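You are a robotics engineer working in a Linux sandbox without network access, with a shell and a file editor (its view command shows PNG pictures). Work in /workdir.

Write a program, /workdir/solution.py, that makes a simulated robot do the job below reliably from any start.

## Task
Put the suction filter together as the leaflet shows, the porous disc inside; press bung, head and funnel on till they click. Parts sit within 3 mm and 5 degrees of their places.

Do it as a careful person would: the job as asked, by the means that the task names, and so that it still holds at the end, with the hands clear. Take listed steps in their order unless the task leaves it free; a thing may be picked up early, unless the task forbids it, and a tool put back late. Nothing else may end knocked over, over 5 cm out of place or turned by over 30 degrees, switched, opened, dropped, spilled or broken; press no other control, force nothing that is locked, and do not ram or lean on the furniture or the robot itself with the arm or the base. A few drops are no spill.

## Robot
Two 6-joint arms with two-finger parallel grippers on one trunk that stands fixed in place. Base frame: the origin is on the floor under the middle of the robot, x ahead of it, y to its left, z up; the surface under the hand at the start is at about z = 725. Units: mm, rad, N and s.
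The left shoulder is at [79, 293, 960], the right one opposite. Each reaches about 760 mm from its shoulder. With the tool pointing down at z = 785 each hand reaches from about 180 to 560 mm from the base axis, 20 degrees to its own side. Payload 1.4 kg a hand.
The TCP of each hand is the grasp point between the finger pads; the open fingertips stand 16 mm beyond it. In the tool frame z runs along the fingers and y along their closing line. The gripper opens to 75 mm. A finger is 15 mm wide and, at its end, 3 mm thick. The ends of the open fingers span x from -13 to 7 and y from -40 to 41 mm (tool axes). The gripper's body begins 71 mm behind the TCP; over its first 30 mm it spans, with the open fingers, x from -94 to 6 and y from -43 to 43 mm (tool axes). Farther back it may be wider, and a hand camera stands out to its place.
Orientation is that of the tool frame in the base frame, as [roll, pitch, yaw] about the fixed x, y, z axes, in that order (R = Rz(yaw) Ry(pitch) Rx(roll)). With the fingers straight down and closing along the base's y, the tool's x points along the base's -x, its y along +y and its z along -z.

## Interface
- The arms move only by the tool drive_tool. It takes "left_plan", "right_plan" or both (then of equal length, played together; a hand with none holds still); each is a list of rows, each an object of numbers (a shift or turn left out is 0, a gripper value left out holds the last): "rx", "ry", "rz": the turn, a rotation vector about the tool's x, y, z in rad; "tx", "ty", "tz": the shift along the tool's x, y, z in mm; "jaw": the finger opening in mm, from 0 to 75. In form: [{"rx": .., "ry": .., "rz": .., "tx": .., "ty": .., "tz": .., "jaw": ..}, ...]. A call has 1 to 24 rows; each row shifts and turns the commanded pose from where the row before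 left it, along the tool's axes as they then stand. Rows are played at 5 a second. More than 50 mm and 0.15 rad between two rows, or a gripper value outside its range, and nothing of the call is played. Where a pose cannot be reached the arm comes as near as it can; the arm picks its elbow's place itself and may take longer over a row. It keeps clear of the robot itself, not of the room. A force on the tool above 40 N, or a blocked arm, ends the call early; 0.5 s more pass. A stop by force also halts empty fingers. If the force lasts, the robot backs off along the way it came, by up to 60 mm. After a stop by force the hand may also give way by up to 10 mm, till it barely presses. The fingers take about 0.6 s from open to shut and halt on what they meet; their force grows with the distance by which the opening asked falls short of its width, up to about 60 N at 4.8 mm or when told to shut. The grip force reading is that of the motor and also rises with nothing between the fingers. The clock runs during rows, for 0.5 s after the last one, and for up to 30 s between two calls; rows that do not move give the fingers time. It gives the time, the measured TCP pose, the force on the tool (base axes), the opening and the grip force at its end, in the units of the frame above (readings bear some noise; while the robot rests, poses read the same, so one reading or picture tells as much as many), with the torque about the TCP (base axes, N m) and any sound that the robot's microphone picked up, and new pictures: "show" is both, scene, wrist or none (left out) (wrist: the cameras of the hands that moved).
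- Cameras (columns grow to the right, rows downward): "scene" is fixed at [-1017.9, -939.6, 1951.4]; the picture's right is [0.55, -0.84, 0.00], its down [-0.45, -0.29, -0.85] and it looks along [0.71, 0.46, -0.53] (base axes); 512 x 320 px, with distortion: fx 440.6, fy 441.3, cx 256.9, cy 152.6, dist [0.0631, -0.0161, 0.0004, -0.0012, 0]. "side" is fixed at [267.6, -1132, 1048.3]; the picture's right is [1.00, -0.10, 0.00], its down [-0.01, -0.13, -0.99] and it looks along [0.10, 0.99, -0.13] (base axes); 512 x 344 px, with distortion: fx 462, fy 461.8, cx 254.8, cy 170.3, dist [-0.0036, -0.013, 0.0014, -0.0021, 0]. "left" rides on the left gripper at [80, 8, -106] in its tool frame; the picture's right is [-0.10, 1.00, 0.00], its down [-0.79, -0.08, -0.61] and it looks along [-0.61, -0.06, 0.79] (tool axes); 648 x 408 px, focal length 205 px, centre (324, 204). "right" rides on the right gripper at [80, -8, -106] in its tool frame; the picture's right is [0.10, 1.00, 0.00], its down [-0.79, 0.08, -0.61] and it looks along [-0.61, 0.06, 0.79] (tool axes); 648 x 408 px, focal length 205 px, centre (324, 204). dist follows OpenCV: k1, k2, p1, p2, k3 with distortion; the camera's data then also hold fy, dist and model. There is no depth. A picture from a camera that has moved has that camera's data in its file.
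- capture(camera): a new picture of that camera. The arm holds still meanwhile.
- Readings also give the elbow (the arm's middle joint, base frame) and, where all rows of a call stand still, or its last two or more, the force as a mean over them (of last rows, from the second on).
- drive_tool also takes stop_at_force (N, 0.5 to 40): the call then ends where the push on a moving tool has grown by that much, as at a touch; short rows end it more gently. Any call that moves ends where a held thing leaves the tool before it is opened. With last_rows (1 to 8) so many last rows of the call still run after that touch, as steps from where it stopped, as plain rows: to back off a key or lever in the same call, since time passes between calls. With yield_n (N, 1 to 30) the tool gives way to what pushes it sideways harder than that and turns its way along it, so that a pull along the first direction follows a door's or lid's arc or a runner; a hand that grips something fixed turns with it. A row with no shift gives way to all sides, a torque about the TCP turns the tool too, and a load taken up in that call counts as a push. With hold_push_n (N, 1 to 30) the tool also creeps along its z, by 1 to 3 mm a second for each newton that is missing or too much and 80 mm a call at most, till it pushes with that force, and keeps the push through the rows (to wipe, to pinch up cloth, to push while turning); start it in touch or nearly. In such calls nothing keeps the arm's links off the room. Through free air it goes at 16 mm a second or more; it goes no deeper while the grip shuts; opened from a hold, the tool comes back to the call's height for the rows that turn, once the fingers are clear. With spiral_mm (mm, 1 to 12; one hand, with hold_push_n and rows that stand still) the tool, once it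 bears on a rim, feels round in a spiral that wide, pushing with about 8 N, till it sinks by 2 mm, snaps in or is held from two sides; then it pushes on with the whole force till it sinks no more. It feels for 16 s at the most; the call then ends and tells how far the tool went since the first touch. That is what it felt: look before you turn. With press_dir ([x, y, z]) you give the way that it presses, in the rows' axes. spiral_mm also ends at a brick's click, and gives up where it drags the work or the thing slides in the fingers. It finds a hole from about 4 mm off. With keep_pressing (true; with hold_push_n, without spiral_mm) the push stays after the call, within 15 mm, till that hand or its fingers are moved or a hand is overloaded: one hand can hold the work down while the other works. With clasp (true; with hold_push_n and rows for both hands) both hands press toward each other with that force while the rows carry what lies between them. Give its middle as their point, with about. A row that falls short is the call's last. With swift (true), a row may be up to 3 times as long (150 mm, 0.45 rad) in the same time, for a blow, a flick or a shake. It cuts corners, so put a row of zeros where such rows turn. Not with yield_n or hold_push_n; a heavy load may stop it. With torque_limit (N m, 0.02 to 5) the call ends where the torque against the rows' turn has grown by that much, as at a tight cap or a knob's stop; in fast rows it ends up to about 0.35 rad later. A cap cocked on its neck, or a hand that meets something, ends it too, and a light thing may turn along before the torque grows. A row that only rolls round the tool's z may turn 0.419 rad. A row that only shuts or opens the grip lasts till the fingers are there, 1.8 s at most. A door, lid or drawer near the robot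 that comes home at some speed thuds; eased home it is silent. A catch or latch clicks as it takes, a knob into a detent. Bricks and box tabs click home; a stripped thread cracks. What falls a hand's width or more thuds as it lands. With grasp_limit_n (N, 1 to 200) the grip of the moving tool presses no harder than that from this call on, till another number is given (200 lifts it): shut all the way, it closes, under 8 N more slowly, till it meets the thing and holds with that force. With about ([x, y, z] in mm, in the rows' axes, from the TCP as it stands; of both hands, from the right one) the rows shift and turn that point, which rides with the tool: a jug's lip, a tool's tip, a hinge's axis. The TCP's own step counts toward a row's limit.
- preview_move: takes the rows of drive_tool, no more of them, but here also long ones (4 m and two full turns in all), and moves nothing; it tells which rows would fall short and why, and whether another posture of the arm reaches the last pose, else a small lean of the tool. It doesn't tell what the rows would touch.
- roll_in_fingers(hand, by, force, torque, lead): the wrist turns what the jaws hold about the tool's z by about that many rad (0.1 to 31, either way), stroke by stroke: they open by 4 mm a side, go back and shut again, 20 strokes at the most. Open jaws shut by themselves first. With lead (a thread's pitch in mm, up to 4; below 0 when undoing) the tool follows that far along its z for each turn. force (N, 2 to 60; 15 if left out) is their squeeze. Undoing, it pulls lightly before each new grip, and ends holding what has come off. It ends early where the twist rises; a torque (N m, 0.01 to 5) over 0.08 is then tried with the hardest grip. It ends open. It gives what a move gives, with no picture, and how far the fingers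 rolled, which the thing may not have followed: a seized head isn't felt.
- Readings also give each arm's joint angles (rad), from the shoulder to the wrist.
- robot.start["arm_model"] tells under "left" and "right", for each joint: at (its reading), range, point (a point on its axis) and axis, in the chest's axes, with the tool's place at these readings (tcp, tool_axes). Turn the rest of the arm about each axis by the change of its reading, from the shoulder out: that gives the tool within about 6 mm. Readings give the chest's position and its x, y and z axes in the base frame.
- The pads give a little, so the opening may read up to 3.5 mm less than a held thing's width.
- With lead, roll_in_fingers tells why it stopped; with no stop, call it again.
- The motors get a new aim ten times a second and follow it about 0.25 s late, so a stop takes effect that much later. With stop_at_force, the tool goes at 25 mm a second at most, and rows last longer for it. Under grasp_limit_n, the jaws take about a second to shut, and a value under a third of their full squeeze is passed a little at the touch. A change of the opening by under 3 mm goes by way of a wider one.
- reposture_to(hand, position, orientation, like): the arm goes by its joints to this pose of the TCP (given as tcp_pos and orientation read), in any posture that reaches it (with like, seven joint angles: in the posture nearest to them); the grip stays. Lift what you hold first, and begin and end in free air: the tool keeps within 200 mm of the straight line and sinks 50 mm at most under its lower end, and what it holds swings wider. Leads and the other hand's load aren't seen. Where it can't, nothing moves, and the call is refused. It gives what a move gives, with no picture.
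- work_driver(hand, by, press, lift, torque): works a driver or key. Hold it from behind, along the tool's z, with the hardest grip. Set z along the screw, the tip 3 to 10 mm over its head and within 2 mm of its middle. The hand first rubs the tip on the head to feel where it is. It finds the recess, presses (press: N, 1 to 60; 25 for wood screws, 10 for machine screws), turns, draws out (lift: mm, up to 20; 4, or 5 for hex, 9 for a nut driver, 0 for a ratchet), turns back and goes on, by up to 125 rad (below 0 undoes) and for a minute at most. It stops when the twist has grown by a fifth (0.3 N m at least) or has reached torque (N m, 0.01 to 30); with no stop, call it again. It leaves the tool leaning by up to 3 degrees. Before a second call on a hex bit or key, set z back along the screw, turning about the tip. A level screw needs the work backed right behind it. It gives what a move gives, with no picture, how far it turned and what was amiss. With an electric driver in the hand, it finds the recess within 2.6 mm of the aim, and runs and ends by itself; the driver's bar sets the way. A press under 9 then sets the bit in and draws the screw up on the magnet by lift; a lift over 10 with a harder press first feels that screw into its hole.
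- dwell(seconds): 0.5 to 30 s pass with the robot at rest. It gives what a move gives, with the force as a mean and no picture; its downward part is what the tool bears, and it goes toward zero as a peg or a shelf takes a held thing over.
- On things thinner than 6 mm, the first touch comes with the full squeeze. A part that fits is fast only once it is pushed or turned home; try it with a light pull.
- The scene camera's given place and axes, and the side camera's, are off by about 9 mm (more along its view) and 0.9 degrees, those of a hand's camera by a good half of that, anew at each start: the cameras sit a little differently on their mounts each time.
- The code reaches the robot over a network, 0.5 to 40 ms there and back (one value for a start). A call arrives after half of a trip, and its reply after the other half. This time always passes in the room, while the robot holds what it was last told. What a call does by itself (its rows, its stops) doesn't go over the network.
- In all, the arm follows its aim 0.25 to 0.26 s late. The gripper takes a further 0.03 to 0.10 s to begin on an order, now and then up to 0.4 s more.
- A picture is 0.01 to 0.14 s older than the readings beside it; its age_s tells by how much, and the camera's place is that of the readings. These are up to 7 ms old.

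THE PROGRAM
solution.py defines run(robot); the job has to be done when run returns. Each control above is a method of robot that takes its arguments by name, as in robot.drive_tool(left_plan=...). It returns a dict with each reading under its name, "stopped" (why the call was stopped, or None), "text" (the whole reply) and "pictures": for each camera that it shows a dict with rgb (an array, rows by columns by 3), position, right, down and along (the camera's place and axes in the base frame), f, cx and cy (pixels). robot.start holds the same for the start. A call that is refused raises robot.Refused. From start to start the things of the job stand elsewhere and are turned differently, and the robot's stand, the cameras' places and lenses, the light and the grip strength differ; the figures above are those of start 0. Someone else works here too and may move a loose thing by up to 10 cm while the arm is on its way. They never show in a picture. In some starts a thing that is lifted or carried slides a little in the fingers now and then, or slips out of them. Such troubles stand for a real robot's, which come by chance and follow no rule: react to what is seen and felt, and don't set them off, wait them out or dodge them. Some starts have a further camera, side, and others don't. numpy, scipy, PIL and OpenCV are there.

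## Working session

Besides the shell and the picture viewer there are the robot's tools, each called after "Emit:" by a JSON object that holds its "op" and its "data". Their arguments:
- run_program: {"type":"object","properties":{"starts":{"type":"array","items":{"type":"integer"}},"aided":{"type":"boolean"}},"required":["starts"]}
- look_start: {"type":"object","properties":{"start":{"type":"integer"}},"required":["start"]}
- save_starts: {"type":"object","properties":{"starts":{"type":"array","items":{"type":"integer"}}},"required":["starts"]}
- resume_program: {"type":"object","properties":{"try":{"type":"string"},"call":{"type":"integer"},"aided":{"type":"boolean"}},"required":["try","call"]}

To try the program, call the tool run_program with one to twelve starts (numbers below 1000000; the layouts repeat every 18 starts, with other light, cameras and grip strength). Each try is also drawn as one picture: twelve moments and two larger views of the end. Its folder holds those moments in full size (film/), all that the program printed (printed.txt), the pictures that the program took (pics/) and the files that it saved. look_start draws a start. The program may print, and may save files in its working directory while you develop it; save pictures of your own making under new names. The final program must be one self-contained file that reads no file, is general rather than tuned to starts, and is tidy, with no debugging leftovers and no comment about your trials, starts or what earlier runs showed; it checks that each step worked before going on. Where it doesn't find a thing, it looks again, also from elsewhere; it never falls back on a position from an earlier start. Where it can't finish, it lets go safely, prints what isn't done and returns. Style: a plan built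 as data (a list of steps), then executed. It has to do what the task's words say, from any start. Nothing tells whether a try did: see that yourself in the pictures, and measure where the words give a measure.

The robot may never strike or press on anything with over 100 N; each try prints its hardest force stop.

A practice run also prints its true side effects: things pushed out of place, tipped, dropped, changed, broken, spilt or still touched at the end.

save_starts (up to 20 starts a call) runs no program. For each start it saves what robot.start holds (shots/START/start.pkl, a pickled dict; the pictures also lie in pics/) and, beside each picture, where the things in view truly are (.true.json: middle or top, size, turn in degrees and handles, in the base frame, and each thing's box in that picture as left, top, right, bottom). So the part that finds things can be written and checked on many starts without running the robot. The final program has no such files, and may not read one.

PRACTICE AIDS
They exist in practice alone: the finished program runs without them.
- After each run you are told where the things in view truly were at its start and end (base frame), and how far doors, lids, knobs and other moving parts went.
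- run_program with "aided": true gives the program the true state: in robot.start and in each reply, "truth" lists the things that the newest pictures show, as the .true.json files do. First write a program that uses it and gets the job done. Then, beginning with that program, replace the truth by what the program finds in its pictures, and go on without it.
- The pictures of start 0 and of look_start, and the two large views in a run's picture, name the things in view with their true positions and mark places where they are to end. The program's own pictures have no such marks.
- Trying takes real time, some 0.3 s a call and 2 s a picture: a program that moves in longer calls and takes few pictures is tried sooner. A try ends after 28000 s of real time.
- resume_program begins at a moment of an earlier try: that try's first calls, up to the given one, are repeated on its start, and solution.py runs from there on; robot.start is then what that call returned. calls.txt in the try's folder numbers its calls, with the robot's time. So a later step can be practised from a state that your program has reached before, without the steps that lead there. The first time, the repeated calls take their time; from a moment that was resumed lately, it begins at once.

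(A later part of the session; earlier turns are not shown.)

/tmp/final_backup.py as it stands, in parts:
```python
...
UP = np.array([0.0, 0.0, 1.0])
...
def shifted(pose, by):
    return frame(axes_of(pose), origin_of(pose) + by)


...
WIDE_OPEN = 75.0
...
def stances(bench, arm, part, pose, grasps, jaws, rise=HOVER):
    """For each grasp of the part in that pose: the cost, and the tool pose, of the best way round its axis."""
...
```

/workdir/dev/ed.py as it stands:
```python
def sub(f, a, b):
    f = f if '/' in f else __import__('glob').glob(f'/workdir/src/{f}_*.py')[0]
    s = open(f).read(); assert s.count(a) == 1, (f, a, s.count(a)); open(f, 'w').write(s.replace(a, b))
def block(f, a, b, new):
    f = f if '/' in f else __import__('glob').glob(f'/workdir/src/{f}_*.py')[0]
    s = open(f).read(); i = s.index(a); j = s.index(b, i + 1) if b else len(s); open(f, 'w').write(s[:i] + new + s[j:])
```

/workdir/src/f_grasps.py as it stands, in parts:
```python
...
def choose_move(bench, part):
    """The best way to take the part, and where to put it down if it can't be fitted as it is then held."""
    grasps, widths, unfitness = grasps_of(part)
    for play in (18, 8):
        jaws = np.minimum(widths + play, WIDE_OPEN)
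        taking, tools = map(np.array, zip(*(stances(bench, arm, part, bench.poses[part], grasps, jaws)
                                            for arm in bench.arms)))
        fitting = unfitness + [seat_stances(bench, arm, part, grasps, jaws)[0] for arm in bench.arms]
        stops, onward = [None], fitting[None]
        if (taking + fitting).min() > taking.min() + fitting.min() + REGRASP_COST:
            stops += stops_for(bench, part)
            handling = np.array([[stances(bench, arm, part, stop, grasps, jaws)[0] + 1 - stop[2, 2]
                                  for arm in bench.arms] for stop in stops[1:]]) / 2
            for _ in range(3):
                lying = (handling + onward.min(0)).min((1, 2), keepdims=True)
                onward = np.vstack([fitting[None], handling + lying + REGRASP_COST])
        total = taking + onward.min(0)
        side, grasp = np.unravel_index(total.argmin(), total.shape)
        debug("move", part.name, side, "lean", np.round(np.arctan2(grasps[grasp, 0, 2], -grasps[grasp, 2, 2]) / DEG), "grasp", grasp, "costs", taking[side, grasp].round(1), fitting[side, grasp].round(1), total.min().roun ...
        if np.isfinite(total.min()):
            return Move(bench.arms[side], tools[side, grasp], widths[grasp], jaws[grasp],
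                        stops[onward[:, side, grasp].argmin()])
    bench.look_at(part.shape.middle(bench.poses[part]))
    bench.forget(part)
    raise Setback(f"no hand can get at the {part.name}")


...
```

```bash
cd /workdir && cat src/g_steps.py
```

```text
# ------------------------------------------------------------------------------------------------- steps

LIGHT_GRIP, FIRM_GRIP = 25.0, 50.0
EMPTY_JAW = 6.0

# Where a part is aimed, one try after the other: so far back toward the wrist from its place, and so far sideways.
AIMS = ((0, 0), (0, 0), (1.3, 0), (2.5, 0), (0, 1.3), (0, -1.3), (-1.3, 0), (1, 2.3), (1, -2.3), (-2, 1.5), (-2, -1.5))


def survey(bench, foot):
    """Finds the board, on which the foot is fixed, and calibrates both hands on it."""
    views = {arm: [] for arm in bench.arms}
    for number in range(-1, len(LOOKOUTS)):
        for arm, taken in views.items():
            if number >= 0:
                bench.go(arm, bench.lookout(arm, number), OVER_ALL)
            arm.open(WIDE_OPEN)
            taken.append(arm.snapshot())
        board = find_board([view for taken in views.values() for view in taken[-2:]])
        if board is not None:
            bench.place_board(board)
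            if number >= 1:
                break
    else:
        raise Setback("the board is nowhere to be seen")

    for arm, taken in views.items():
        arm.mount = fit_mount(taken, arm.nominal_mount)
        for view in reversed(taken):
            arm.learn(view)
        if not arm.calibration.sightings:
            raise Setback(f"the {arm.name} camera can't make out the board's outline")
        for view in taken:
            arm.place(view)
            debug(arm.name, view.sighting is not None, change_between(arm.calibration.true_pose(view.read), view.tool) / np.r_[[DEG] * 3, 1, 1, 1])
    bench.views = sum(views.values(), [])
    boards = inverse([arm.calibration.stand(arm.calibration.values) for arm in bench.arms])
    bench.board = nudged(board, change_between(board, boards).mean(0) * [0, 0, 1, 1, 1, 0])
    bench.fitted.append(foot)


def refit(bench, part, views):
    """Measures anew where a loose part lies; one that stands on level ground is known to be upright."""
    before, others = bench.poses[part], bench.things(part)
    pose = fit_shape(part.shape, before, views, others, shift=(5, 5, 1), tilt=6 * DEG, reach=4)
    upright = part.shape.resting(part.shape.middle(pose), UP)
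    if angle_between(axis_of(pose), UP) < 5 * DEG and -5 < max(origin_of(pose)[2], 0) - origin_of(upright)[2] < 3:
        pose = fit_shape(part.shape, upright, views, others, shift=(3, 3, 0.1), tilt=0.05 * DEG, reach=2)
    score = support(part.shape, pose, views[-1:], others)[0]
    debug_truth(f"refit {score:.2f}", part, pose)
    debug_draw("refit", views[-1], [(part.shape, pose)])
    rival, merit = detect(part, views, others) if len(views) == 1 else (None, 0)
    if merit > max(score + 0.08, SURE) and norm(part.shape.middle(rival) - part.shape.middle(before)) < 60:
        pose = rival
        if angle_between(axis_of(pose), axis_of(before)) > 15 * DEG or norm(origin_of(pose - before)) > 15:
            bench.poses[part] = pose
            raise Setback(f"the {part.name} lies otherwise than it seemed from afar")
    elif score < DOUBTFUL:
        bench.forget(part)
        raise Setback(f"the {part.name} is not where it was")
    bench.poses[part] = frame(swing(axis_of(before), axis_of(pose)) @ axes_of(before), origin_of(pose))


def follow_held(bench, arm):
    """Looks, and measures how the part sits in the fingers, where it may have slid."""
    part, view = arm.held, bench.look(arm)
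    if arm.jaw < EMPTY_JAW:
        raise Setback(f"the {part.name} has slipped out of the fingers")
    in_hand = [copy(view)]
    in_hand[0].camera = arm.mount
    down = unit(-UP @ axes_of(arm.pose) * [1, 0, 1])
    slides = np.mgrid[-4:29:2, -6:7:2].reshape(2, -1).T @ [down, np.cross(down, [0, 1, 0])]
    best = fit_shape(part.shape, arm.hold, in_hand, shift=1.0, tilt=3 * DEG, reach=3)
    best_score = support(part.shape, best, in_hand)[0] + 0.06
    for swivel in (0, 12, -12, 25, -25, 45, -45):
        guess = frame(turn([0, swivel * DEG, 0]), PAD) @ shifted(arm.hold, -PAD)
        guess = shifted(guess, slides[support(part.shape, guess, in_hand, shifts=slides, slack=1.5).argmax()])
        hold = fit_shape(part.shape, guess, in_hand, shift=(4, 1.5, 4), tilt=8 * DEG, reach=4)
        score = support(part.shape, hold, in_hand)[0]
        if score > best_score:
            best, best_score = hold, score + 0.06
        if best_score > SURE:
            break
    debug("held", round(best_score - 0.06, 2), change_between(arm.hold, best) / np.r_[[DEG] * 3, 1, 1, 1], arm.jaw)
    if best_score < DOUBTFUL:
        raise Setback(f"it can't be seen how the {part.name} sits in the fingers")
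    arm.hold = best
    debug_truth("held", part, arm.load)
    return view


def take(bench, part, move):
    """Comes down on a part, looking again and again, grips it and lifts it."""
    arm, grasp, known = move.arm, inverse(bench.poses[part]) @ move.tool, len(bench.poses)
    views = []

    def aim_anew(view):
        if len(bench.poses) < known:
            raise Setback("something has been moved")
        views.append(view)
        refit(bench, part, views[-2:])
        return bench.poses[part] @ grasp

    tool = aim_anew(bench.look_from(arm, arm.raised(lifted(move.tool, HOVER), OVER_ALL)))
    arm.open(move.jaw)
    bench.failed_tools.append((arm, tool))
    bench.go(arm, lifted(tool, HOVER))
    for height in (20, 6):
        arm.approach(lifted(tool, height), 2.0)
        tool = aim_anew(bench.look(arm))
    arm.approach(tool, 1.0)
    if not arm.grip(move.width, FIRM_GRIP if part.clicks else LIGHT_GRIP):
        raise Setback(f"the fingers did not close on the {part.name}")
    bench.failed_tools.pop()
    arm.held, arm.hold = part, inverse(arm.pose) @ bench.poses.pop(part)
    arm.glide(lifted(tool, 20))
    follow_held(bench, arm)


def tool_for(arm, pose):
    """The tool pose, turned least from the present one, that brings the held part to that pose."""
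    return frame(swing(axis_of(arm.load), axis_of(pose)) @ axes_of(arm.load), origin_of(pose)) @ inverse(arm.hold)


def holding_stance(bench, arm, pose, height):
    """The cost, and the best tool pose, for lowering the held part from that height into a pose."""
    for spare in (6, 12):
        (cost,), (tool,) = stances(bench, arm, arm.held, shifted(pose, spare * UP), inverse(arm.hold)[None],
                                   np.array([arm.gap]), height - spare)
        if np.isfinite(cost):
            break
    return cost + spare, shifted(tool, (height - spare) * UP)


def bring(bench, arm, pose, height):
    cost, tool = holding_stance(bench, arm, pose, height)
    if not np.isfinite(cost):
        raise Setback(f"the {arm.held.name} can't be put there as it is held")
    bench.go(arm, tool)


def push_down(bench, arm, home, start, force, rim=np.inf, lowest=-5.0):
    """Lowers the tool from a height over a pose till it bears with that force or a press has brought the missing
    clicks; above the rim a touch ends it. Gives the height that it has got to, and leaves it barely pressing."""
    joints = (arm.held or bench.fitted[-1]).joints
    clicks = joints if force > TOUCH and bench.clicks < joints else np.inf
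    idle, bearing = np.clip(arm.force[2], 0, 1.5), 0.0
    height = reached = start
    while reached > lowest and height > reached - 22 and bench.clicks < clicks:
        height -= 5 if 8 < height < start - 9 and bearing < TOUCH else 2 if bearing > TOUCH else 1.5
        arm.glide(shifted(home, height * UP), bearing=bearing * (bearing > 2.2))
        bearing, read = arm.force[2] - idle, origin_of(arm.pose - home)[2]
        reached = read + GIVE * bearing
        debug("  push", round(height, 1), origin_of(arm.pose - home), arm.force, arm.reply[arm.name + "_ft_torque"])
        if bearing + min(read - height, bearing) > 1.7 * (force if reached < rim else TOUCH):
            break
    if bearing > 2.2:
        arm.glide(shifted(home, max(reached - 1, height, -2) * UP))
    debug("pushed", round(reached, 1), "eased", origin_of(arm.pose - home), arm.force, bench.clicks)
    return reached


def let_go(bench, arm):
    """Opens the fingers, draws them back and looks; where the part has come to rest is yet to be seen."""
    arm.held, bench.views = None, []
    arm.open(arm.gap)
    arm.glide(arm.raised(lifted(arm.pose, 35), 0))
    return bench.look(arm)


def set_down(bench, arm, stop):
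    bring(bench, arm, stop, 25)
    follow_held(bench, arm)
    home = tool_for(arm, stop)
    arm.approach(shifted(home, 7 * UP), 2.0)
    push_down(bench, arm, home, 7, TOUCH)
    let_go(bench, arm)


def put_aside(bench, arm):
    """Feels the held part down onto a free place, as it can rest or else as it is held, and lets it go."""
    part = arm.held
    as_held = [part.shape.resting(spot, axis_of(arm.load)) for spot in free_spots(bench, part)]
    for stops in (stops_for(bench, part), as_held):
        cost, tool = min((holding_stance(bench, arm, stop, 35) for stop in stops), key=lambda each: each[0])
        if np.isfinite(cost):
            bench.go(arm, tool)
            push_down(bench, arm, shifted(tool, -35 * UP), 35, TOUCH)
            let_go(bench, arm)
            return
    raise Setback(f"there is no place to put the {part.name} down")


def sight_fitted(bench, part, view, others=()):
    """Measures where, close to its place, a fitted part stands as this view has it."""
    guess = shifted(part.place, origin_of(bench.poses[part] - part.place) * UP * (not has_clicked(bench, part)))
    bench.poses[part] = fit_shape(part.shape, guess, [view], [*bench.things(part), *others],
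                                  shift=(1, 1, 0.5), tilt=0.005 * DEG, reach=3)
    debug_truth("base", part, bench.poses[part])
    debug_draw("base", view, [*others, (part.shape, bench.poses[part])])


def lower_in(bench, arm, home, start):
    """Lowers the held part into its place, and tells whether it went in deep enough to stand there; where it
    catches on the foot, which can't be knocked loose, it circles, bearing lightly."""
    part = arm.held
    rim = max(part.entry - 5, 4.5)
    circles = [3.0, 2.0] if part.base is FOOT else []
    while (reached := push_down(bench, arm, home, start, part.push, rim, -5 if part.clicks else 2)) > rim and circles:
        arm.circle(shifted(home, (reached - 2) * UP), circles.pop(), TOUCH)
        start = origin_of(arm.pose - home)[2]
    return reached <= min(rim, 11)


def insert(bench, arm):
    """Lines the held part up over its place and lowers it in; where it lands on the rim, tries close by."""
    part = arm.held
    bring(bench, arm, bench.seat_of(part), part.entry + 22)
    back, gaps = unit(arm.pose[:3, 0] * [1, 1, 0]), (10, 3, 1.5)
    for offset in np.dot(AIMS, [back, np.cross(UP, back)]):
        for gap in gaps:
            view = follow_held(bench, arm)
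            sight_fitted(bench, part.base, view, [(part.shape, arm.load)])
            seat = bench.seat_of(part)
            centring = np.clip(origin_of(part.place - seat), -part.play, part.play) * [1, 1, 0]
            home = tool_for(arm, shifted(seat, centring + offset))
            arm.approach(shifted(home, (part.entry + gap) * UP), 0.4 + gap / 8, origin_of(arm.hold))
        if lower_in(bench, arm, home, part.entry + gap):
            return
        gaps = (1.5,)
        arm.glide(shifted(home, (part.entry + 8) * UP))
    raise Setback(f"the {part.name} does not go in")


def sits_right(bench, part, view):
    """Measures in a close view how a part sits in its place; one that clicks may still lack the push home."""
    bench.poses[part] = bench.seat_of(part)
    sight_fitted(bench, part.base, view)
    seat = bench.seat_of(part)
    pose, score = fit_on_seat(part, seat, [view], bench.things(part))
    miss = part.shape.middle(pose) - part.shape.middle(seat)
    debug_truth(f"placed {score:.2f} {miss}", part, pose)
    debug_draw("placed", view, [(part.shape, pose), (part.base.shape, bench.poses[part.base])])
    if score < SURE:
        bench.forget(part)
        return False
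    bench.poses[part] = pose
    return (norm(miss[:2]) < 3 and -3 < miss[2] < (part.entry - 2.5 if part.clicks else 2.5)
            and angle_between(axis_of(pose), UP) < (6 if part.clicks else 4) * DEG)


def fit_part(bench, part):
    """Takes a part and puts it into its place, or else down where it can be taken in a better way."""
    bench.find_all(part)
    place = part.shape.middle(part.place)
    is_there = norm(part.shape.middle(bench.poses[part]) - place) < 15
    if not (is_there and sits_right(bench, part, bench.look_at(place))):
        bench.find_all(part)
        move = choose_move(bench, part)
        take(bench, part, move)
        if move.stop is not None:
            set_down(bench, move.arm, move.stop)
            return
        insert(bench, move.arm)
        view = let_go(bench, move.arm)
        if angle_between(origin_of(view.camera) - place, UP) < 25 * DEG:
            bench.poses[part] = part.place
            view = bench.look_at(place)
        if not sits_right(bench, part, view):
            if bench.clicks <= part.base.joints:
                raise Setback(f"the {part.name} does not sit right")
            bench.poses[part] = bench.seat_of(part)
    bench.poses[part] = frame(origin=origin_of(bench.poses[part]))
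    bench.fitted.append(part)


def press_home(bench, part):
    """Presses on what has been put together till it clicks: on its top or, where that is a thin rim, gripping it."""
    top = bench.fitted[-1]
    arm, tool, jaw = choose_press(bench, top)
    touch = inverse(bench.poses[top]) @ tool
    bench.go(arm, shifted(tool, PRESS_HOVER * UP))
    arm.open(jaw)
    for gap in (10, 4) if top.top else (25, 4):
        sight_fitted(bench, top, bench.look(arm))
        tool = bench.poses[top] @ touch
        arm.approach(shifted(tool, gap * UP), 1.0)
    if top.top or arm.grip(2 * top.shape.radius, FIRM_GRIP):
        proud = origin_of(bench.poses[top] - top.place)[2]
        push_down(bench, arm, shifted(tool, -proud * UP), proud + gap, FIRM_PRESS)
    arm.open(jaw)
    arm.glide(shifted(tool, PRESS_HOVER * UP))
    if not has_clicked(bench, part):
        raise Setback(f"the {part.name} has not clicked")
    bench.poses[top] = top.place


def straighten(bench, top):
    """Presses a leaning filter flat onto its seats, and measures its top anew."""
    press_home(bench, top)
    sight_fitted(bench, top, bench.look_at(top.shape.middle(top.place)))


def clear_hands(bench, _=None):
    for arm in bench.arms:
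        bench.park(arm)


def recover(bench):
    """Leaves both hands empty: puts down what is still held, and forgets where a lost part was seen."""
    for arm in bench.arms:
        if arm.held:
            arm.play([STILL] * 3)
            if arm.jaw > EMPTY_JAW:
                put_aside(bench, arm)
            arm.held, bench.views = None, []
        arm.open(arm.gap)


# -------------------------------------------------------------------------------------------------- plan

def is_fitted(bench, part):
    return part in bench.fitted


def has_clicked(bench, part):
    return part in bench.fitted and bench.clicks >= part.joints


def stands_straight(bench, top):
    return top in bench.fitted and norm(origin_of(bench.poses[top] - top.place)[:2]) < 2.4


def hands_are_clear(bench, _):
    return all(bench.is_parked(arm) for arm in bench.arms)


@dataclass(frozen=True)
class Step:
    aim: str
    action: Callable
    is_done: Callable
    part: Part = None
    attempts: int = 14


PLAN = [
    Step("find the foot", survey, is_fitted, FOOT, 3),
    Step("put the bung into the foot", fit_part, is_fitted, BUNG),
    Step("press the bung on till it clicks", press_home, has_clicked, BUNG, 4),
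    Step("put the head into the bung", fit_part, is_fitted, HEAD),
    Step("press the head on till it clicks", press_home, has_clicked, HEAD, 4),
    Step("lay the disc into the head", fit_part, is_fitted, DISC),
    Step("put the funnel on the head", fit_part, is_fitted, FUNNEL),
    Step("press the funnel on till it clicks", press_home, has_clicked, FUNNEL, 4),
    Step("put the lid on the funnel", fit_part, is_fitted, LID),
    Step("press the filter straight", straighten, stands_straight, LID, 2),
    Step("take the hands away", clear_hands, hands_are_clear, attempts=3),
]


def attempt(bench, step, refusal):
    """Works at a step till it is done or has used up its attempts; tells which."""
    for _ in range(step.attempts):
        debug("STEP", step.aim, _ + 1)
        try:
            recover(bench)
            step.action(bench, step.part)
        except (Setback, refusal) as setback:
            print(f"Could not {step.aim} this time: {setback}.")
        if step.is_done(bench, step.part):
            return True
    return False


def run(robot):
    """Works at the first step of the plan that isn't done, till all are; a joint that pops is pressed anew."""
    bench = Bench(robot)
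    while undone := [step for step in PLAN if not step.is_done(bench, step.part)]:
        if not attempt(bench, undone[0], robot.Refused):
            attempt(bench, PLAN[-1], robot.Refused)
            print("Not done: " + "; ".join(step.aim for step in PLAN if not step.is_done(bench, step.part)) + ".")
            return
    print("The suction filter is put together.")
```

```bash
cd /workdir && cat src/e_bench.py && cat src/c_parts.py
```

```text
# ------------------------------------------------------------------------------------------------- bench

LEAFLET_FRONT = 160.0
LEAFLET_SLOPE = 0.45
SHELF = (np.array([0.0, 0.0, 845.0]), np.array([157.0, 600.0, 45.0]))

# Tool poses for looking over the table: x in the base frame, y outward from the board's middle, z, and the
# heading (toward the middle) and lean in degrees.
LOOKOUTS = ((320, 280, 940, 5, 0), (340, 90, 950, 15, 12), (420, 200, 930, 20, 15), (270, 150, 940, 50, -5),
            (380, 350, 930, 60, 5), (300, 200, 950, -35, 5))
REST = (260, 400, 980)


class Bench:
    """The arms, and what is known of the things before them."""

    def __init__(self, robot):
        self.sounds = []
        self.arms = [Arm(robot, name, self.sounds) for name in ("left", "right")]
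        self.place_board(frame(origin=(450, 0, TABLE_Z)))
        self.poses = {FOOT: FOOT.place}
        self.fitted = []
        self.views = []
        self.failed_tools = []
        self.searches = 0

    def place_board(self, board):
        """Begins the calibration anew from a rough pose of the board in the base frame."""
        self.board = board
        for arm in self.arms:
            arm.calibration = Calibration(arm.chain, inverse(board))

    @property
    def clicks(self):
        """How many joints have been heard to click home, and not to pop apart again."""
        return len(self.sounds) - 2 * self.sounds.count("pop")

    def things(self, *without):
        return FIXTURES + [(part.shape, pose) for part, pose in self.poses.items() if part not in without]

    def seat_of(self, part):
        return self.poses[part.base] @ frame(origin=part.seat * UP)

    def distance(self, points, *without):
        """How far points are from the table, the things on it, the robot's shelf and the room round the board."""
        front = max(LEAFLET_FRONT, *(part.shape.middle(pose)[0] + part.shape.radius + 3
                                     for part, pose in self.poses.items()))
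        x, y, z = np.moveaxis(points, -1, 0)
        gaps = np.min([z, box_distance(points, 0, np.r_[BOARD_HALF, BOARD_TOP]),
                       box_distance(points, FOOT_AT * [1, 1, 0], np.r_[FOOT_HALF, FOOT_TOP]),
                       box_distance(carry(self.board, points), *SHELF),
                       np.maximum(0.9 * (front + LEAFLET_SLOPE * z - x), z - 275),
                       np.maximum(y + 400, z - 50)], 0)
        for shape, pose in self.things(*without):
            near = norm(points - shape.middle(pose)) < 125
            gaps[near] = np.minimum(gaps[near], shape.distance(pose, points[near]))
        return gaps

    def clearance(self, arm, tools, joints, jaw, *without):
        """How much room an arm has in each of these poses; the robot guards its shelf by what its motors read."""
        points, radii = arm.bulk(tools, joints, jaw)
        guarded = box_distance(carry(arm.chain.forward(joints) @ inverse(tools), points), *SHELF) - 4
        return (np.minimum(self.distance(points, *without), guarded) - radii).min(-1)

    def route(self, arm, goal, floor):
        """Read poses that lead clear of everything to the goal, as low as may be but crossing above the floor."""
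        best, best_room = None, -12.0
        jaw = arm.jaw
        for height in floor + np.arange(0, 261, 20):
            for inward in (0, 0.5):
                vias = [arm.pose, arm.raised(arm.pose, height, inward), arm.raised(goal, height, inward), goal]
                corners, slack = arm.chain.solve(arm.calibration.read_pose(np.array(vias)))
                if slack[1:].min() < 0.02:
                    continue
                joints = np.vstack([np.linspace(start, end, 2 + int(abs(end - start).max() / 0.03))
                                    for start, end in zip(corners, corners[1:])])
                reads = arm.chain.forward(joints)
                tools = arm.calibration.true_pose(reads)
                room = self.clearance(arm, tools, joints, jaw, arm.held)
                if arm.held:
                    load = carry(tools @ arm.hold, arm.held.shape.rims[::5])
                    room = np.minimum(room, self.distance(load, arm.held).min(-1))
                wanted = np.min([room[end] - 2 + 0.15 * norm(origin_of(tools) - origin_of(tools[end]))
                                 for end in (0, -1)], 0)
                spare = (room - np.minimum(wanted, 20)).min()
                if spare >= 0 and arm.reaches(reads):
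                    debug("route", arm.name, height, inward, room.min().round(1), len(reads))
                    return reads
                if best_room < spare < 0 and room.min() > min(room[0], room[-1], 7) - 2:
                    best, best_room = reads, spare
        debug("tight route", arm.name, best_room)
        if best is None or not arm.reaches(best):
            raise Setback(f"the {arm.name} arm has no clear way")
        return best

    def go(self, arm, goal, floor=0.0):
        """Takes an arm to a tool pose, having sent the other one out of its way."""
        for other in self.arms:
            if other is not arm:
                self.park(other)
        arm.travel(self.route(arm, goal, floor))

    def rest_of(self, arm):
        return inverse(self.board) @ frame(pointing_down(0, 5 * DEG), np.multiply(REST, [1, arm.side, 1]))

    def is_parked(self, arm):
        return norm(origin_of(arm.pose) - origin_of(self.rest_of(arm))) < 40

    def park(self, arm):
        if not self.is_parked(arm):
            arm.travel(self.route(arm, self.rest_of(arm), OVER_ALL))

    def lookout(self, arm, number):
        x, y, z, heading, lean = LOOKOUTS[number % len(LOOKOUTS)]
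        place = (x, origin_of(self.board)[1] + arm.side * y, z)
        return arm.raised(inverse(self.board) @ frame(pointing_down(-arm.side * heading * DEG, lean * DEG), place), 0)

    def lookouts(self):
        """Arms and tool poses for a search; each search begins with others."""
        first, self.searches = self.searches, self.searches + 1
        for number in range(first, first + len(LOOKOUTS)):
            for arm in self.arms:
                yield arm, self.lookout(arm, number)

    def look(self, arm):
        """Takes a view, and forgets the loose parts that it shows to be gone."""
        view = arm.look()
        self.views = self.views[-9:] + [view]
        for part in PARTS:
            if part in self.poses and part not in self.fitted and not arm.held and self.is_gone(part, view):
                print(f"The {part.name} is no longer where it was.")
                self.forget(part)
        return view

    def look_from(self, arm, pose):
        self.go(arm, pose, OVER_ALL)
        arm.open(WIDE_OPEN)
        return self.look(arm)

    def is_gone(self, part, view):
        pose = self.poses[part]
        if norm(origin_of(pose) - origin_of(view.camera)) > 420 or not view.shows(part.shape.middle(pose)):
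            return False
        shifts = np.mgrid[-3:4:3, -3:4:3, 0:1].reshape(3, -1).T
        found, possible = Outline(view, part.shape, pose, self.things(part)).support(shifts, 2.0)
        debug("  check", part.name, round(found.max() / max(possible, 0.01), 2), round(possible, 2))
        return possible > 0.4 and found.max() < 0.3 * possible

    def forget(self, part):
        self.poses.pop(part, None)
        self.views = self.views[-1:]

    def recognise(self):
        """Looks for the missing parts in the recent views; gives the places of the doubtful finds."""
        doubts = []
        for part in PARTS:
            if part not in self.poses and self.views:
                seat = self.seat_of(part) if part.base in self.fitted else None
                pose, score = detect(part, self.views, self.things(), seat)
                debug("detected", part.name, round(score, 2))
                if score > SURE:
                    self.poses[part] = pose
                    debug_truth("found", part, pose)
                elif score > DOUBTFUL:
                    doubts.append(part.shape.middle(pose))
        return doubts

    def look_at(self, place):
        """Looks down at a place with the nearer arm, from as close by as there is room."""
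        waists = carry(inverse(self.board), np.array([arm.chain.points[0] for arm in self.arms])) * [1, 1, 0]
        nearer = norm(waists - place).argmin()
        arm, outward = self.arms[nearer], place * [1, 1, 0] - waists[nearer]
        axes = pointing_down(np.arctan2(outward[1], outward[0]), 0)
        for short, height in ((40, 80), (80, 115), (130, 150), (60, 220)):
            reach = np.clip(norm(outward) - short, 230, 560)
            pose = arm.raised(frame(axes, waists[nearer] + reach * unit(outward)), max(place[2], 30) + height)
            if self.clearance(arm, pose, arm.chain.solve(arm.calibration.read_pose(pose))[0], WIDE_OPEN) > 15:
                break
        return self.look_from(arm, pose)

    def find_all(self, needed):
        """Looks round till the places of all parts are known, or at least that of the needed one."""
        lookouts, visited = self.lookouts(), []
        while True:
            doubts = [place for place in self.recognise() if all(norm(place - other) > 40 for other in visited)]
            if all(part in self.poses for part in PARTS):
                return
            try:
                if doubts and len(visited) < 6:
                    visited.append(doubts[0])
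                    self.look_at(doubts[0])
                else:
                    self.look_from(*next(lookouts))
            except Setback as setback:
                print(f"Looking from elsewhere, as {setback}.")
            except StopIteration:
                if needed in self.poses:
                    return
                raise Setback(f"the {needed.name} is nowhere to be seen") from None
# ------------------------------------------------------------------------------------------------- parts

TOUCH, PRESS, FIRM_PRESS = 4.0, 12.0, 19.0


@dataclass(eq=False)
class Part:
    """A part of the filter; heights are measured from its lower end."""
    name: str
    shape: Shape
    base: "Part" = None      # the part that it goes on
    seat: float = 0          # the height of its place on that part
    entry: float = 0         # how far the two overlap
    play: float = 0          # how far it may be moved on its seat to bring it nearer to the filter's axis
    push: float = TOUCH      # how hard it is pushed in while held; a part that takes more than a touch clicks
    colour: int = STEEL      # the colour by which it is found
    mark: float = 0          # the height of the bulk of that colour
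    grips: tuple = ()        # (radius, height of the fingertips) for fitting it, the best first
    waists: tuple = ()       # (radius, height) for turning it over; a narrow one is free from the lower end only
    top: tuple = ()          # (radius, height) where fingertips can press on it
    rests: tuple = ()        # the tilts, in degrees, at which it can lie when not upright
    stops: tuple = (0,)      # the tilts at which it may be let go: it stays so, or falls toward upright

    @property
    def clicks(self):
        return self.push > TOUCH

    @property
    def props(self):
        """Other tilts, which it may have where it leans on something."""
        return [tilt for tilt in range(30, max((90, *self.rests)) + 1, 30)
                if all(abs(tilt - rest) > 15 for rest in self.rests)]

    @property
    def joints(self):
        """How many clicks there are from the foot up to this part."""
        return self.base.joints + self.clicks if self.base else 0

    @property
    def place(self):
        """Its pose in the finished filter."""
        return shifted(self.base.place, self.seat * UP) if self.base else frame(origin=FOOT_AT)


FOOT = Part("foot", Shape((16.4, 15, STEEL), (24, 15), (24, 58.7), (17.8, 58.7), (16.4, 56.7)))
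BUNG = Part("bung", Shape((6.2, 0, RED), (14.2, 0), (16, 1.8), (16, 16), (22, 16), (22, 29), (7.7, 29), (6.2, 27.4)),
            base=FOOT, seat=42, entry=16, push=PRESS, colour=RED, mark=20,
            grips=((22, 12), (22, 18)), waists=((22, 22), (16, 5)), top=(14, 29), rests=(68, 90, 180), stops=(0, 90))
HEAD = Part("head", Shape((0, 0, BLUE), (4.2, 0), (5.6, 1.4), (5.6, 28), (16, 28), (28, 40), (28, 50), (23.8, 50),
                          (23.8, 56), (20.6, 56), (20.6, 50), (0, 50)),
            base=BUNG, seat=1.6, entry=27.4, push=FIRM_PRESS, colour=BLUE, mark=48,
            grips=((28, 25), (28, 34)), waists=((28, 45), (5.5, 13)), top=(12, 50), rests=(61, 90, 180), stops=(61, 82))
DISC = Part("disc", Shape((0, 0, CREAM), (19, 0), (20.1, 1), (20.1, 11.2), (0, 11.2)),
            base=HEAD, seat=50, entry=6, colour=CREAM, mark=9,
            grips=((20, 5), (20, 6.5)), top=(12, 11.2))
FUNNEL = Part("funnel", Shape((24.4, 0, WHITE), (28.3, 0, NAVY), (28.3, 10.5, WHITE), (28.3, 75.6), (24.4, 75.6)),
              base=HEAD, seat=50, entry=6, push=PRESS, colour=NAVY, mark=5,
              grips=((28, 40), (28, 54)), waists=((28, 37),), rests=(90, 180), stops=(0, 90))
LID = Part("lid", Shape((0, 0, YELLOW), (21.5, 0), (23, 1.5), (23, 8.4), (28.8, 8.4), (28.8, 11.2), (8.7, 11.2),
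                        (8.7, 27.8), (0, 27.8)),
           base=FUNNEL, seat=67, entry=8, play=0.7, colour=YELLOW, mark=12,
           grips=((8.7, 13.5),), waists=((29, 10),), top=(4, 27.8), rests=(140, 180), stops=(0, 70, 140))
PARTS = (BUNG, LID, HEAD, FUNNEL, DISC)


def post(radius, height):
    return Shape((0, 0, WHITE), (radius, 0), (radius, height), (0, height))


# The two rests that are fixed to the board, and the foot's nozzle.
FIXTURES = [(post(13, 12), frame(origin=(-55, 125, BOARD_TOP))), (post(17, 28), frame(origin=(55, -135, BOARD_TOP))),
            (post(7, 32), frame(turn([0, np.pi / 2, 0]), FOOT_AT + [23, 0, 30]))]

GRID_STEP = 5.0
GROUND = np.mgrid[-300:241:GRID_STEP, -420:421:GRID_STEP, 0:1][..., 0].transpose(1, 2, 0)
GROUND[..., 2] = ground_height(GROUND)
PLAIN, SURE, DOUBTFUL = 0.76, 0.62, 0.35


def tilted(tilt, count):
    """So many axes with that tilt (degrees), evenly spread around the vertical."""
    headings = np.linspace(0, 2 * np.pi, count if 0 < tilt < 180 else 1, endpoint=False)
    return turn(headings[:, None] * UP) @ turn([0, tilt * DEG, 0]) @ UP


ABOUT_UPRIGHT = np.vstack([UP, tilted(14, 4)])


def best_views(views, place, count):
    """The views that show a place and its surroundings best."""
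    around = place + 20 * np.vstack([np.eye(3), -np.eye(3)])
    merits = [view.shows(around).mean() / norm(origin_of(view.camera) - place) for view in views]
    return [views[index] for index in np.argsort(merits)[::-1][:count] if merits[index] > 0]


def likeliest_spots(votes, grid, others, count):
    for shape, pose in others:
        votes[shape.distance(pose, grid) < 8] = 0
    spots = []
    while len(spots) < count and votes.max() > 0.03:
        spots.append(grid.reshape(-1, 3)[votes.argmax()])
        votes[(norm(grid - spots[-1]) < 45) | (votes < 0.3 * votes.max())] = 0
    return spots


def colour_spots(part, views, height, others):
    """Places at that height over the ground where the views agree on the part's colour."""
    grid, votes, voters = GROUND + height * UP, 0, 1
    for view in views:
        colour, shown = view.colours[part.colour], view.shows(grid)
        if part.colour == NAVY:
            colour = colour * (cv2.dilate(cv2.erode(colour, np.ones((11, 11))), np.ones((21, 21))) < 0.2)
        votes += np.sqrt(cv2.GaussianBlur(sample(colour, view.project(grid)) ** 2 * shown, (0, 0), 2.5))
        voters += cv2.GaussianBlur(1.0 * shown, (0, 0), 2.5)
    return likeliest_spots(votes / voters, grid, others, 5)


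def rim_spots(part, views, others):
    """Places where the views agree on the thin bright ring that the top of a standing tube shows."""
    grid, votes, voters = GROUND + part.shape.height * UP, 0, 1
    ring = ramp(abs(GRID_STEP * np.hypot(*np.mgrid[-7:8, -7:8]) - part.shape.radius + 2), GRID_STEP, 0)
    for view in views:
        lines = ramp(cv2.morphologyEx(view.rgb.min(2), cv2.MORPH_TOPHAT, np.ones((9, 9))), 15, 45)
        shown = view.shows(grid)
        votes += cv2.filter2D(1.0 * sample(cv2.dilate(lines, None), view.project(grid)) * shown, -1, ring / ring.sum())
        voters += cv2.filter2D(1.0 * shown, -1, ring / ring.sum())
    return likeliest_spots(votes / voters, grid, others, 2)


def guesses_at(part, spot, axes, views, others):
    """For each axis, the resting pose near the spot that the views bear out best, with its support."""
    reach = 32 if part is FUNNEL else 16
    offsets = np.mgrid[-reach:reach + 1:4, -reach:reach + 1:4, 0:1].reshape(3, -1).T
    for axis in axes:
        poses = part.shape.resting(spot + offsets + axis * (part.shape.height / 2 - part.mark), axis)
        middle = poses[len(poses) // 2]
        scores = support(part.shape, middle, views, others, origin_of(poses) - origin_of(middle), slack=2.5)
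        yield scores.max(), poses[scores.argmax()]


def guesses_on_ground(part, tilt, views, others):
    """Poses in which the part rests with about that tilt, clear of the foot, with their support."""
    axes = tilted(tilt, 16) if tilt else ABOUT_UPRIGHT
    height = origin_of(part.shape.resting(GROUND[0, 0], axes[0]))[2] + part.mark * axes[0, 2]
    spots = colour_spots(part, views, height, others)
    if part is FUNNEL and tilt != 90:
        spots += rim_spots(part, views, others)
    for spot in spots:
        for score, pose in guesses_at(part, spot, axes, best_views(views, spot, 3), others):
            if part.shape.distance(pose, FOOT_AT + FOOT.shape.rims).min() > -4:
                yield score, pose


def best_fit(part, guesses, views, others):
    """Fits the likeliest of the guesses to the views; gives the best pose and its support."""
    best = (None, -1.0)
    for _, guess in sorted(guesses, key=lambda each: -each[0])[:3]:
        near = best_views(views, part.shape.middle(guess), 4)
        pose = fit_shape(part.shape, guess, near, others, shift=(10, 10, 2))
        score = support(part.shape, pose, near, others)[0]
        debug("  ", part.name, round(_, 2), part.shape.middle(pose), axis_of(pose), round(score, 2))
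        if score > best[1]:
            best = (pose, score)
    return best


def fit_on_seat(part, seat, views, others):
    """The pose in which the part sits in its place, or has stuck on the way there, and its support.

    The flat parts sink half into their places, so less of them has to show."""
    near = best_views(views, part.shape.middle(seat), 3)
    shifts, guesses = np.mgrid[-8:9:4, -8:9:4, 0:part.entry + 4:4].reshape(3, -1).T, []
    for pose in frame(swing(UP, ABOUT_UPRIGHT), origin_of(seat)):
        scores = support(part.shape, pose, near, others, shifts, slack=2.5)
        guesses.append((scores.max(), shifted(pose, shifts[scores.argmax()])))
    home = fit_shape(part.shape, seat, near, others, shift=1.5, tilt=DEG, reach=3)
    pose, score = max((home, support(part.shape, home, near, others)[0] + 0.04),
                      best_fit(part, guesses, views, others), key=lambda each: each[1])
    return pose, score + 0.2 * (part in (DISC, LID))


def detect(part, views, others, seat=None):
    """Searches the views for a part, lying on the ground, on its seat or, failing that, propped against something;
    gives the best pose and its support."""
    def find(tilt):
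        return best_fit(part, guesses_on_ground(part, tilt, views, others), views, others)

    finds = [find(tilt) for tilt in (0,) + part.rests]
    if seat is not None:
        finds.append(fit_on_seat(part, seat, views, others))
    if all(score < PLAIN for _, score in finds):
        finds += [(pose, score - 0.06) for pose, score in map(find, part.props)]
    return max(finds, key=lambda each: each[1])
```

```bash
cd /workdir && cat src/d_arm.py && ls dev runs | tail -120 | tr '\n' ' '
```

```text
# -------------------------------------------------------------------------------------------------- arms

STILL = {"tx": 0.0}
ROW_KEYS = ("rx", "ry", "rz", "tx", "ty", "tz")

PAD = np.array([-1.5, 0.0, 10.0])
FINGERTIP = np.array([[5.3, 0.0, 17.5], [-7.3, 0.0, 16.5]])
OVER_ALL = 115.0
HOVER = 45.0
WRIST_STIFFNESS = 14000.0  # N mm for a radian
GIVE = 0.13                # mm for a newton by which the tool stays above its reading


def hand_bulk(jaw, side):
    """Balls (x, y, z, radius) in tool axes that stand for the hand; far from the fingertips they have a margin."""
    balls = []
    for z in (16, 10, 3, -4, -12, -22, -32, -42, -52, -62):
        far, thickness = np.interp(z, [-62, -41, 16], [-90, -55, -7.3]), np.interp(z, [-52, -12, 16], [25, 7.5, 3])
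        balls += [(x, sign * (jaw / 2 + y), z, 0.08 * (16 - z)) for sign in (-1, 1) for y in (0, thickness)
                  for x in np.linspace(5.3, far, 2 + int(-far / 20))]
    balls += [(x, y, -88, 25) for x in (-78, -44, -10) for y in (-30, 0, 30)]
    balls += [(-44, 0, -130, 42), (-44, 0, -170, 45), (90, 9 * side, -120, 22), (92, 9 * side, -150, 18),
              (45, 5 * side, -150, 25)]
    return np.array(balls, float)


def camera_pose(picture):
    axes = np.array([picture["right"], picture["down"], picture["along"]]).T
    return frame(turn(rotvec_of(axes)), picture["position"])


def rows_through(poses, pace):
    """Rows that lead evenly through the poses, with at most pace mm, or a like turn, in each."""
    poses = np.array(poses)
    legs = change_between(poses[:-1], poses[1:])
    marks = np.r_[0, np.cumsum(np.maximum(norm(legs[:, 3:]), 280 * norm(legs[:, :3])) + 1e-6)]
    places = np.interp(np.linspace(0, marks[-1], int(np.ceil(marks[-1] / pace)) + 1), marks, np.arange(len(marks)))
    leg = np.minimum(places.astype(int), len(legs) - 1)
    stops = nudged(poses[leg], legs[leg] * (places - leg)[:, None])
    steps = change_between(frame(), inverse(stops[:-1]) @ stops[1:])
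    return [dict(zip(ROW_KEYS, step.tolist())) for step in steps]


class Arm:
    """Moves one hand, and looks through its camera, in the board's frame."""

    def __init__(self, robot, name, sounds):
        self.robot, self.name, self.sounds = robot, name, sounds
        self.side = 1 if name == "left" else -1
        self.chain = Chain(robot.start["arm_model"][name], robot.start["chest position"])
        self.calibration = Calibration(self.chain)
        self.note(robot.start)
        self.mount = self.nominal_mount = inverse(self.read) @ camera_pose(robot.start["pictures"][name])
        self.aim = self.read          # the pose that the motors were last told
        self.lead = np.zeros(3)       # how far that has to lie beyond a goal, for the joints' friction
        self.trim = frame()           # what the last picture adds to the calibration
        self.gap = WIDE_OPEN          # how far the fingers have room to open
        self.held = self.hold = None  # the part in the fingers, and its pose in the tool's frame

    def note(self, reply):
        self.reply = reply
        axes = Rotation.from_euler("xyz", reply[f"{self.name}_orientation"]).as_matrix()
        self.read = frame(axes, reply[f"{self.name}_tcp_pos"])
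        self.jaw = reply[f"{self.name}_grip_width"]
        self.force = np.array(reply.get(f"{self.name}_mean force", reply[f"{self.name}_wrist_force"]))
        self.sounds += re.findall("snap|click|pop", str(reply.get("heard")))

    @property
    def pose(self):
        return self.calibration.true_pose(self.read) @ self.trim

    @property
    def load(self):
        """The pose of the held part."""
        return self.pose @ self.hold

    def bulk(self, tools, joints, jaw):
        """Centres and radii of balls that stand for the hand, wrist and forearm at these tool poses and joints."""
        hand, (_, _, elbow, wrist, motor, _) = hand_bulk(jaw, self.side), self.chain.points
        links = self.chain.links(joints)
        stand = tools @ inverse(links[5] @ self.chain.tool)
        centres = [carry(tools, hand[:, :3]), carry(stand @ links[2], np.linspace(elbow, wrist, 5)[1:]),
                   carry(stand @ links[3], np.array([motor, motor + 30 * self.chain.axes[4]]))]
        return np.concatenate(centres, -2), np.r_[hand[:, 3], [45] * 6]

    def raised(self, pose, height, inward=0.0):
        """The tool pose lifted to at least that height and, by a share, toward the middle of the board;
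        where the arm can't reach that, the tool leans outward."""
        x, _, z = origin_of(pose)
        pose = shifted(pose, [-inward * x, 0, max(height - z, 0)])
        outward = unit((origin_of(pose) - carry(self.calibration.base, self.chain.points[:1])[0]) * [1, 1, 0])
        options = frame(turn(np.arange(0, 61, 3)[:, None] * DEG * np.cross(outward, UP)) @ axes_of(pose),
                        origin_of(pose))
        return options[np.argmax(self.chain.solve(self.calibration.read_pose(options))[1] > 0.05)]

    def play(self, rows, **options):
        for first in range(0, len(rows), 24):
            self.note(self.robot.drive_tool(**{f"{self.name}_plan": rows[first:first + 24]}, **options))
            if self.reply["stopped"] or "out of reach" in self.reply["text"]:
                self.aim = self.read
                raise Setback(f"the {self.name} arm was stopped ({self.reply['stopped'] or 'out of reach'})")

    def open(self, gap):
        self.gap = gap
        if abs(self.jaw - gap) > 1:
            self.play([{"jaw": float(min(self.jaw + 7, gap))}, {"jaw": float(gap)}])

    def grip(self, width, force):
        """Shuts the fingers; tells whether they hold something of that width."""
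        self.play([{"jaw": 0.0}], grasp_limit_n=force)
        debug("gripped", self.jaw, width, self.reply[self.name + "_grip_force"], self.force)
        return abs(self.jaw - width + 2) < 5

    def reaches(self, reads):
        """Whether the robot says that it can go through these read poses."""
        rows = rows_through([self.aim, *reads], 20)
        if len(rows) > 24:
            rows = rows_through([self.aim, *reads], 20 * len(rows) / 23.5)
        try:
            return "fall short" not in self.robot.preview_move(**{f"{self.name}_plan": rows})["text"]
        except self.robot.Refused:
            return False

    def steer(self, *legs):
        """Leads the commanded pose along legs, each (read poses, pace), and lets the arm come to rest."""
        rows = []
        for reads, pace in legs:
            rows += rows_through([self.aim, *reads], pace)
            self.aim = reads[-1]
        self.play(rows + [STILL] * 2)

    def travel(self, reads):
        """A long move through free air."""
        self.lead = np.zeros(3)
        self.steer((reads, 20 if self.held else 35))
        if norm(origin_of(self.aim) - origin_of(self.read)) > 9:
            debug("rebased", origin_of(self.aim) - origin_of(self.read), self.force)
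            self.aim = self.read

    def read_for(self, pose):
        read = self.calibration.read_pose(pose @ inverse(self.trim))
        if self.chain.solve(read)[1] < 0.01:
            raise Setback(f"the {self.name} arm does not reach far enough")
        return read

    def braced(self, read, bearing):
        """The read pose with the wrist's soft joints turned so that it bears straight down with that force."""
        joints = self.chain.solve(read)[0]
        turned = self.calibration.true_pose(self.chain.forward(joints + 1e-3 * np.eye(4, 6, 3)))
        heights = carry(turned, PAD[None])[:, 0, 2]
        joints[3:] -= bearing * (heights[:3] - heights[3]) / 1e-3 / WRIST_STIFFNESS
        return self.chain.forward(np.clip(joints, *self.chain.limits.T))

    def glide(self, pose, descent=0.0, bearing=0.0):
        """A short and slow move, which may end with a descent of that length or bear on something."""
        aim = self.braced(shifted(self.read_for(pose), self.lead), bearing)
        above = shifted(aim, descent * UP)
        pace = np.clip(norm(origin_of(above) - origin_of(self.aim)) / 4, 2, 8)
        self.steer(([above], pace), ([aim], 1.5))

    def circle(self, pose, radius, bearing):
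        """Goes once round a pose in a level circle, bearing on something, and ends in the middle."""
        middle = self.braced(shifted(self.read_for(pose), self.lead), bearing)
        ring = shifted(middle, radius * tilted(90, 8))
        self.steer(([middle, *ring, ring[0], middle], radius / 2))

    def approach(self, pose, tolerance, point=PAD):
        """Glides to a pose, and makes up for what the soft joints leave that point of the tool off its place.

        It always arrives from above, so that the joints' friction acts the same way each time."""
        for correction in range(4):
            self.glide(pose, 3)
            miss = (carry(self.read_for(pose), point[None]) - carry(self.read, point[None]))[0]
            debug("   miss", miss, self.lead, self.force)
            if self.force[2] > 9:
                raise Setback(f"the {self.name} hand has met something")
            if norm(miss * [1, 1, 0.5]) < tolerance or correction == 3:
                return
            self.lead = np.clip(self.lead + 0.7 * miss, -6, 6)

    def snapshot(self):
        """A new view, its camera placed as the robot reads it."""
        self.play([STILL] * 2, show="wrist")
        picture = self.reply["pictures"][self.name]
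        read = frame(axes_of(camera_pose(picture) @ inverse(self.nominal_mount)), origin_of(self.read))
        view = View(picture, read, self.jaw, self.side)
        view.camera = read @ self.nominal_mount
        return view

    def learn(self, view):
        """Places a view's camera by the board's outline, and improves the calibration with it."""
        view.set_mount(self.mount)
        view.sighting = sight_board(view, *self.calibration.predict(view.read, self.mount))
        if view.sighting:
            self.calibration.learn(view.read, self.mount, view.sighting)
        self.place(view)
        return view

    def place(self, view):
        view.camera = blend_sighting(self.calibration.true_pose(view.read) @ self.mount, Calibration.JITTER,
                                     view.sighting)

    def look(self):
        view = self.learn(self.snapshot())
        self.trim = inverse(self.calibration.true_pose(self.read)) @ view.tool
        return view
021_start3 022_start10 022_start11 022_start3 022_start7 023_start16 023_start2 024_start0 024_start1 024_start12 024_start14 024_start15 024_start17 024_start20 024_start4 024_start8 024_start9 025_start14 026_start17 027_start44 027_start47 027_start50 027_start53 027_start54 027_start57 028_start55 028_start56 028_start58 028_start59 028_start60 028_start61 028_start63 028_start64 028_start66 028_start67 028_start69 028_start70 029_start64 030_start53 030_start64 030_start68 030_start71 030_start79 030_start82 031_start1008 031_start1009 031_start1010 031_start1011 031_start1012 031_start1013 031_start1014 031_start1016 031_start1017 031_start1019 031_start1020 031_start1021 032_start1020 033_start1020 034_start1015 034_start1018 034_start1022 034_start1023 034_start1024 034_start1025 034_start2000 034_start2001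 034_start2003 034_start2006 034_start2007 034_start2010 035_start3000 035_start3001 035_start3002 035_start3003 035_start3004 035_start3005 035_start3006 035_start3007 035_start3008 035_start3009 035_start3010 035_start3011 036_start3012 036_start3013 036_start3014 036_start3015 036_start3016 036_start3017 036_start3027 036_start4100 036_start4211 036_start4322 036_start4433 036_start4544 037_start5003 037_start5007 037_start5021 037_start5110 037_start5221 037_start5332 037_start5443 037_start5554 037_start5665 037_start5776 037_start5888 037_start5999 038_start5554 039_start5554 040_start6015 040_start6028 040_start6040 040_start6151 040_start6262 040_start6373 040_start6485 040_start6596 040_start6707 040_start6818 040_start6930 040_start7044 
```

```bash
cd /workdir && cat > /tmp/e1.py <<'EOF'
from ed import *
sub('f', """    for play in (18, 8):
        jaws = np.minimum(widths + play, WIDE_OPEN)
        taking, tools = map(np.array, zip(*(stances(bench, arm, part, bench.poses[part], grasps, jaws)
                                            for arm in bench.arms)))
""", """    for play, higher in ((18, 0), (8, 0), (8, 4)):
        jaws, pose = np.minimum(widths + play, WIDE_OPEN), shifted(bench.poses[part], higher * UP)
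        taking, tools = map(np.array, zip(*(stances(bench, arm, part, pose, grasps, jaws) for arm in bench.arms)))
""")
EOF
PYTHONPATH=dev python /tmp/e1.py; cat dev/x_seed.py; cat dev/sum.sh; dev/sum.sh 040_start6040 170 | head -60; ls dev
```

```text
_init=Bench.__init__
def _seeded(self,robot):
    robot.start=dict(robot.start,**robot.drive_tool(left_plan=[STILL]*2,right_plan=[STILL]*2,show='wrist'))
    _init(self,robot); self.sounds+=['snap']*SEED
Bench.__init__=_seeded
SEED=1
#!/bin/bash
# compact log of a run
grep 'STEP\|move \|pushed\|placed\|TEXT\|STOPPED\|PRINT\|tight\|rebased\|Error\|cpu' /workdir/runs/$1/out.txt | sed -e 's/  */ /g' -e 's/ [0-9]*s\]/]/' -e 's/ grasp [0-9]*//' -e 's/ direct.*//' -e 's/ eased .*\] / /' -e 's/TEXT heard: //' | cut -c1-${2:-140}
[0] STEP find the foot 1
[22] STEP put the bung into the foot 1
[22] move bung 1 lean 50.0 costs 5.9 10.3 16.2
[64] snap
[65] pushed -0.3 1
[68] placed 0.91 [0.04 0.2 0.82] bung [24.56 1.38 65.25] tilt 0.1 [-0.14 -0.03] 
[68] STEP put the head into the bung 1
[68] move head 0 lean 30.0 costs 2.5 3.7 6.2
[103] pushed 24.2 1
[117] pushed 23.1 1
[137] pushed 21.2 1
[140] placed 0.22 [ -1.12 -11.52 26.13] head [ 24.43 -11.91 105.79] tilt 22.5 [21.82 1.86] 
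[140] PRINT Could not put the head into the bung this time: the head does not sit right.
[140] STEP put the head into the bung 2
[140] move head 0 lean -30.0 costs inf 10.8 inf
[140] move head 0 lean -30.0 costs inf 11.1 inf
[146] PRINT Could not put the head into the bung this time: no hand can get at the head.
[146] STEP put the head into the bung 3
[146] move head 0 lean -30.0 costs inf 10.8 inf
[146] move head 0 lean -30.0 costs inf 11.1 inf
[149] PRINT Could not put the head into the bung this time: no hand can get at the head.
[149] STEP put the head into the bung 4
[149] move head 0 lean -30.0 costs inf 10.8 inf
[149] move head 0 lean -30.0 costs inf 11.1 inf
[152] PRINT Could not put the head into the bung this time: no hand can get at the head.
[152] STEP put the head into the bung 5
[152] move head 0 lean -30.0 costs inf 10.8 inf
[152] move head 0 lean -30.0 costs inf 11.1 inf
[155] PRINT Could not put the head into the bung this time: no hand can get at the head.
[155] STEP put the head into the bung 6
[155] move head 0 lean -30.0 costs inf 10.8 inf
[155] move head 0 lean -30.0 costs inf 11.1 inf
[158] PRINT Could not put the head into the bung this time: no hand can get at the head.
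[158] STEP put the head into the bung 7
[158] move head 0 lean -30.0 costs inf 10.8 inf
[158] move head 0 lean -30.0 costs inf 11.1 inf
[161] PRINT Could not put the head into the bung this time: no hand can get at the head.
[161] STEP put the head into the bung 8
[161] move head 0 lean -30.0 costs inf 10.8 inf
[161] move head 0 lean -30.0 costs inf 11.1 inf
[164] PRINT Could not put the head into the bung this time: no hand can get at the head.
[164] STEP put the head into the bung 9
[164] move head 0 lean -30.0 costs inf 10.8 inf
[164] move head 0 lean -30.0 costs inf 11.1 inf
[167] PRINT Could not put the head into the bung this time: no hand can get at the head.
[167] STEP put the head into the bung 10
[167] move head 0 lean -30.0 costs inf 10.8 inf
[167] move head 0 lean -30.0 costs inf 11.1 inf
[170] PRINT Could not put the head into the bung this time: no hand can get at the head.
[170] STEP put the head into the bung 11
[170] move head 0 lean -30.0 costs inf 10.8 inf
[170] move head 0 lean -30.0 costs inf 11.1 inf
[173] PRINT Could not put the head into the bung this time: no hand can get at the head.
 move = choose_move(bench, part)
 if LOG['bad'] > SETBACKS: raise RuntimeError('setbacks')
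RuntimeError: setbacks
[173] cpu 45.192905843
__pycache__
base.py
bias.py
bias2.py
body.py
build.py
cal1.py
cal2.py
cal3.py
cmp.py
d4.pkl
det5.py
det5b.py
det6.py
detb.py
ed.py
f.sh
fb.py
fb2.py
fing.py
foot.py
foot2.py
harness.py
headf.py
headp.py
hist.py
lidv.py
lint.py
margins.py
mock.py
mont.py
nog.py
off.py
p.sh
pic.py
pl.py
plan.py
plan2.py
plan3.py
prelude.py
prof.py
reach.py
resurvey.py
rival.py
seat.py
sh.py
shelf.py
show1.py
stand.py
stiff.py
sum.sh
t1.py
t10.py
t11.py
t12.py
t2.py
t3.py
t4.py
t5.py
t6.py
t7.py
t8.py
t9.py
tr.py
trk.py
txt.py
vis0.py
x_lean.py
x_pop.py
x_seed.py
x_shelf.py
x_survey.py
x_truth.py
x_wig.py
x_wrist.py
```

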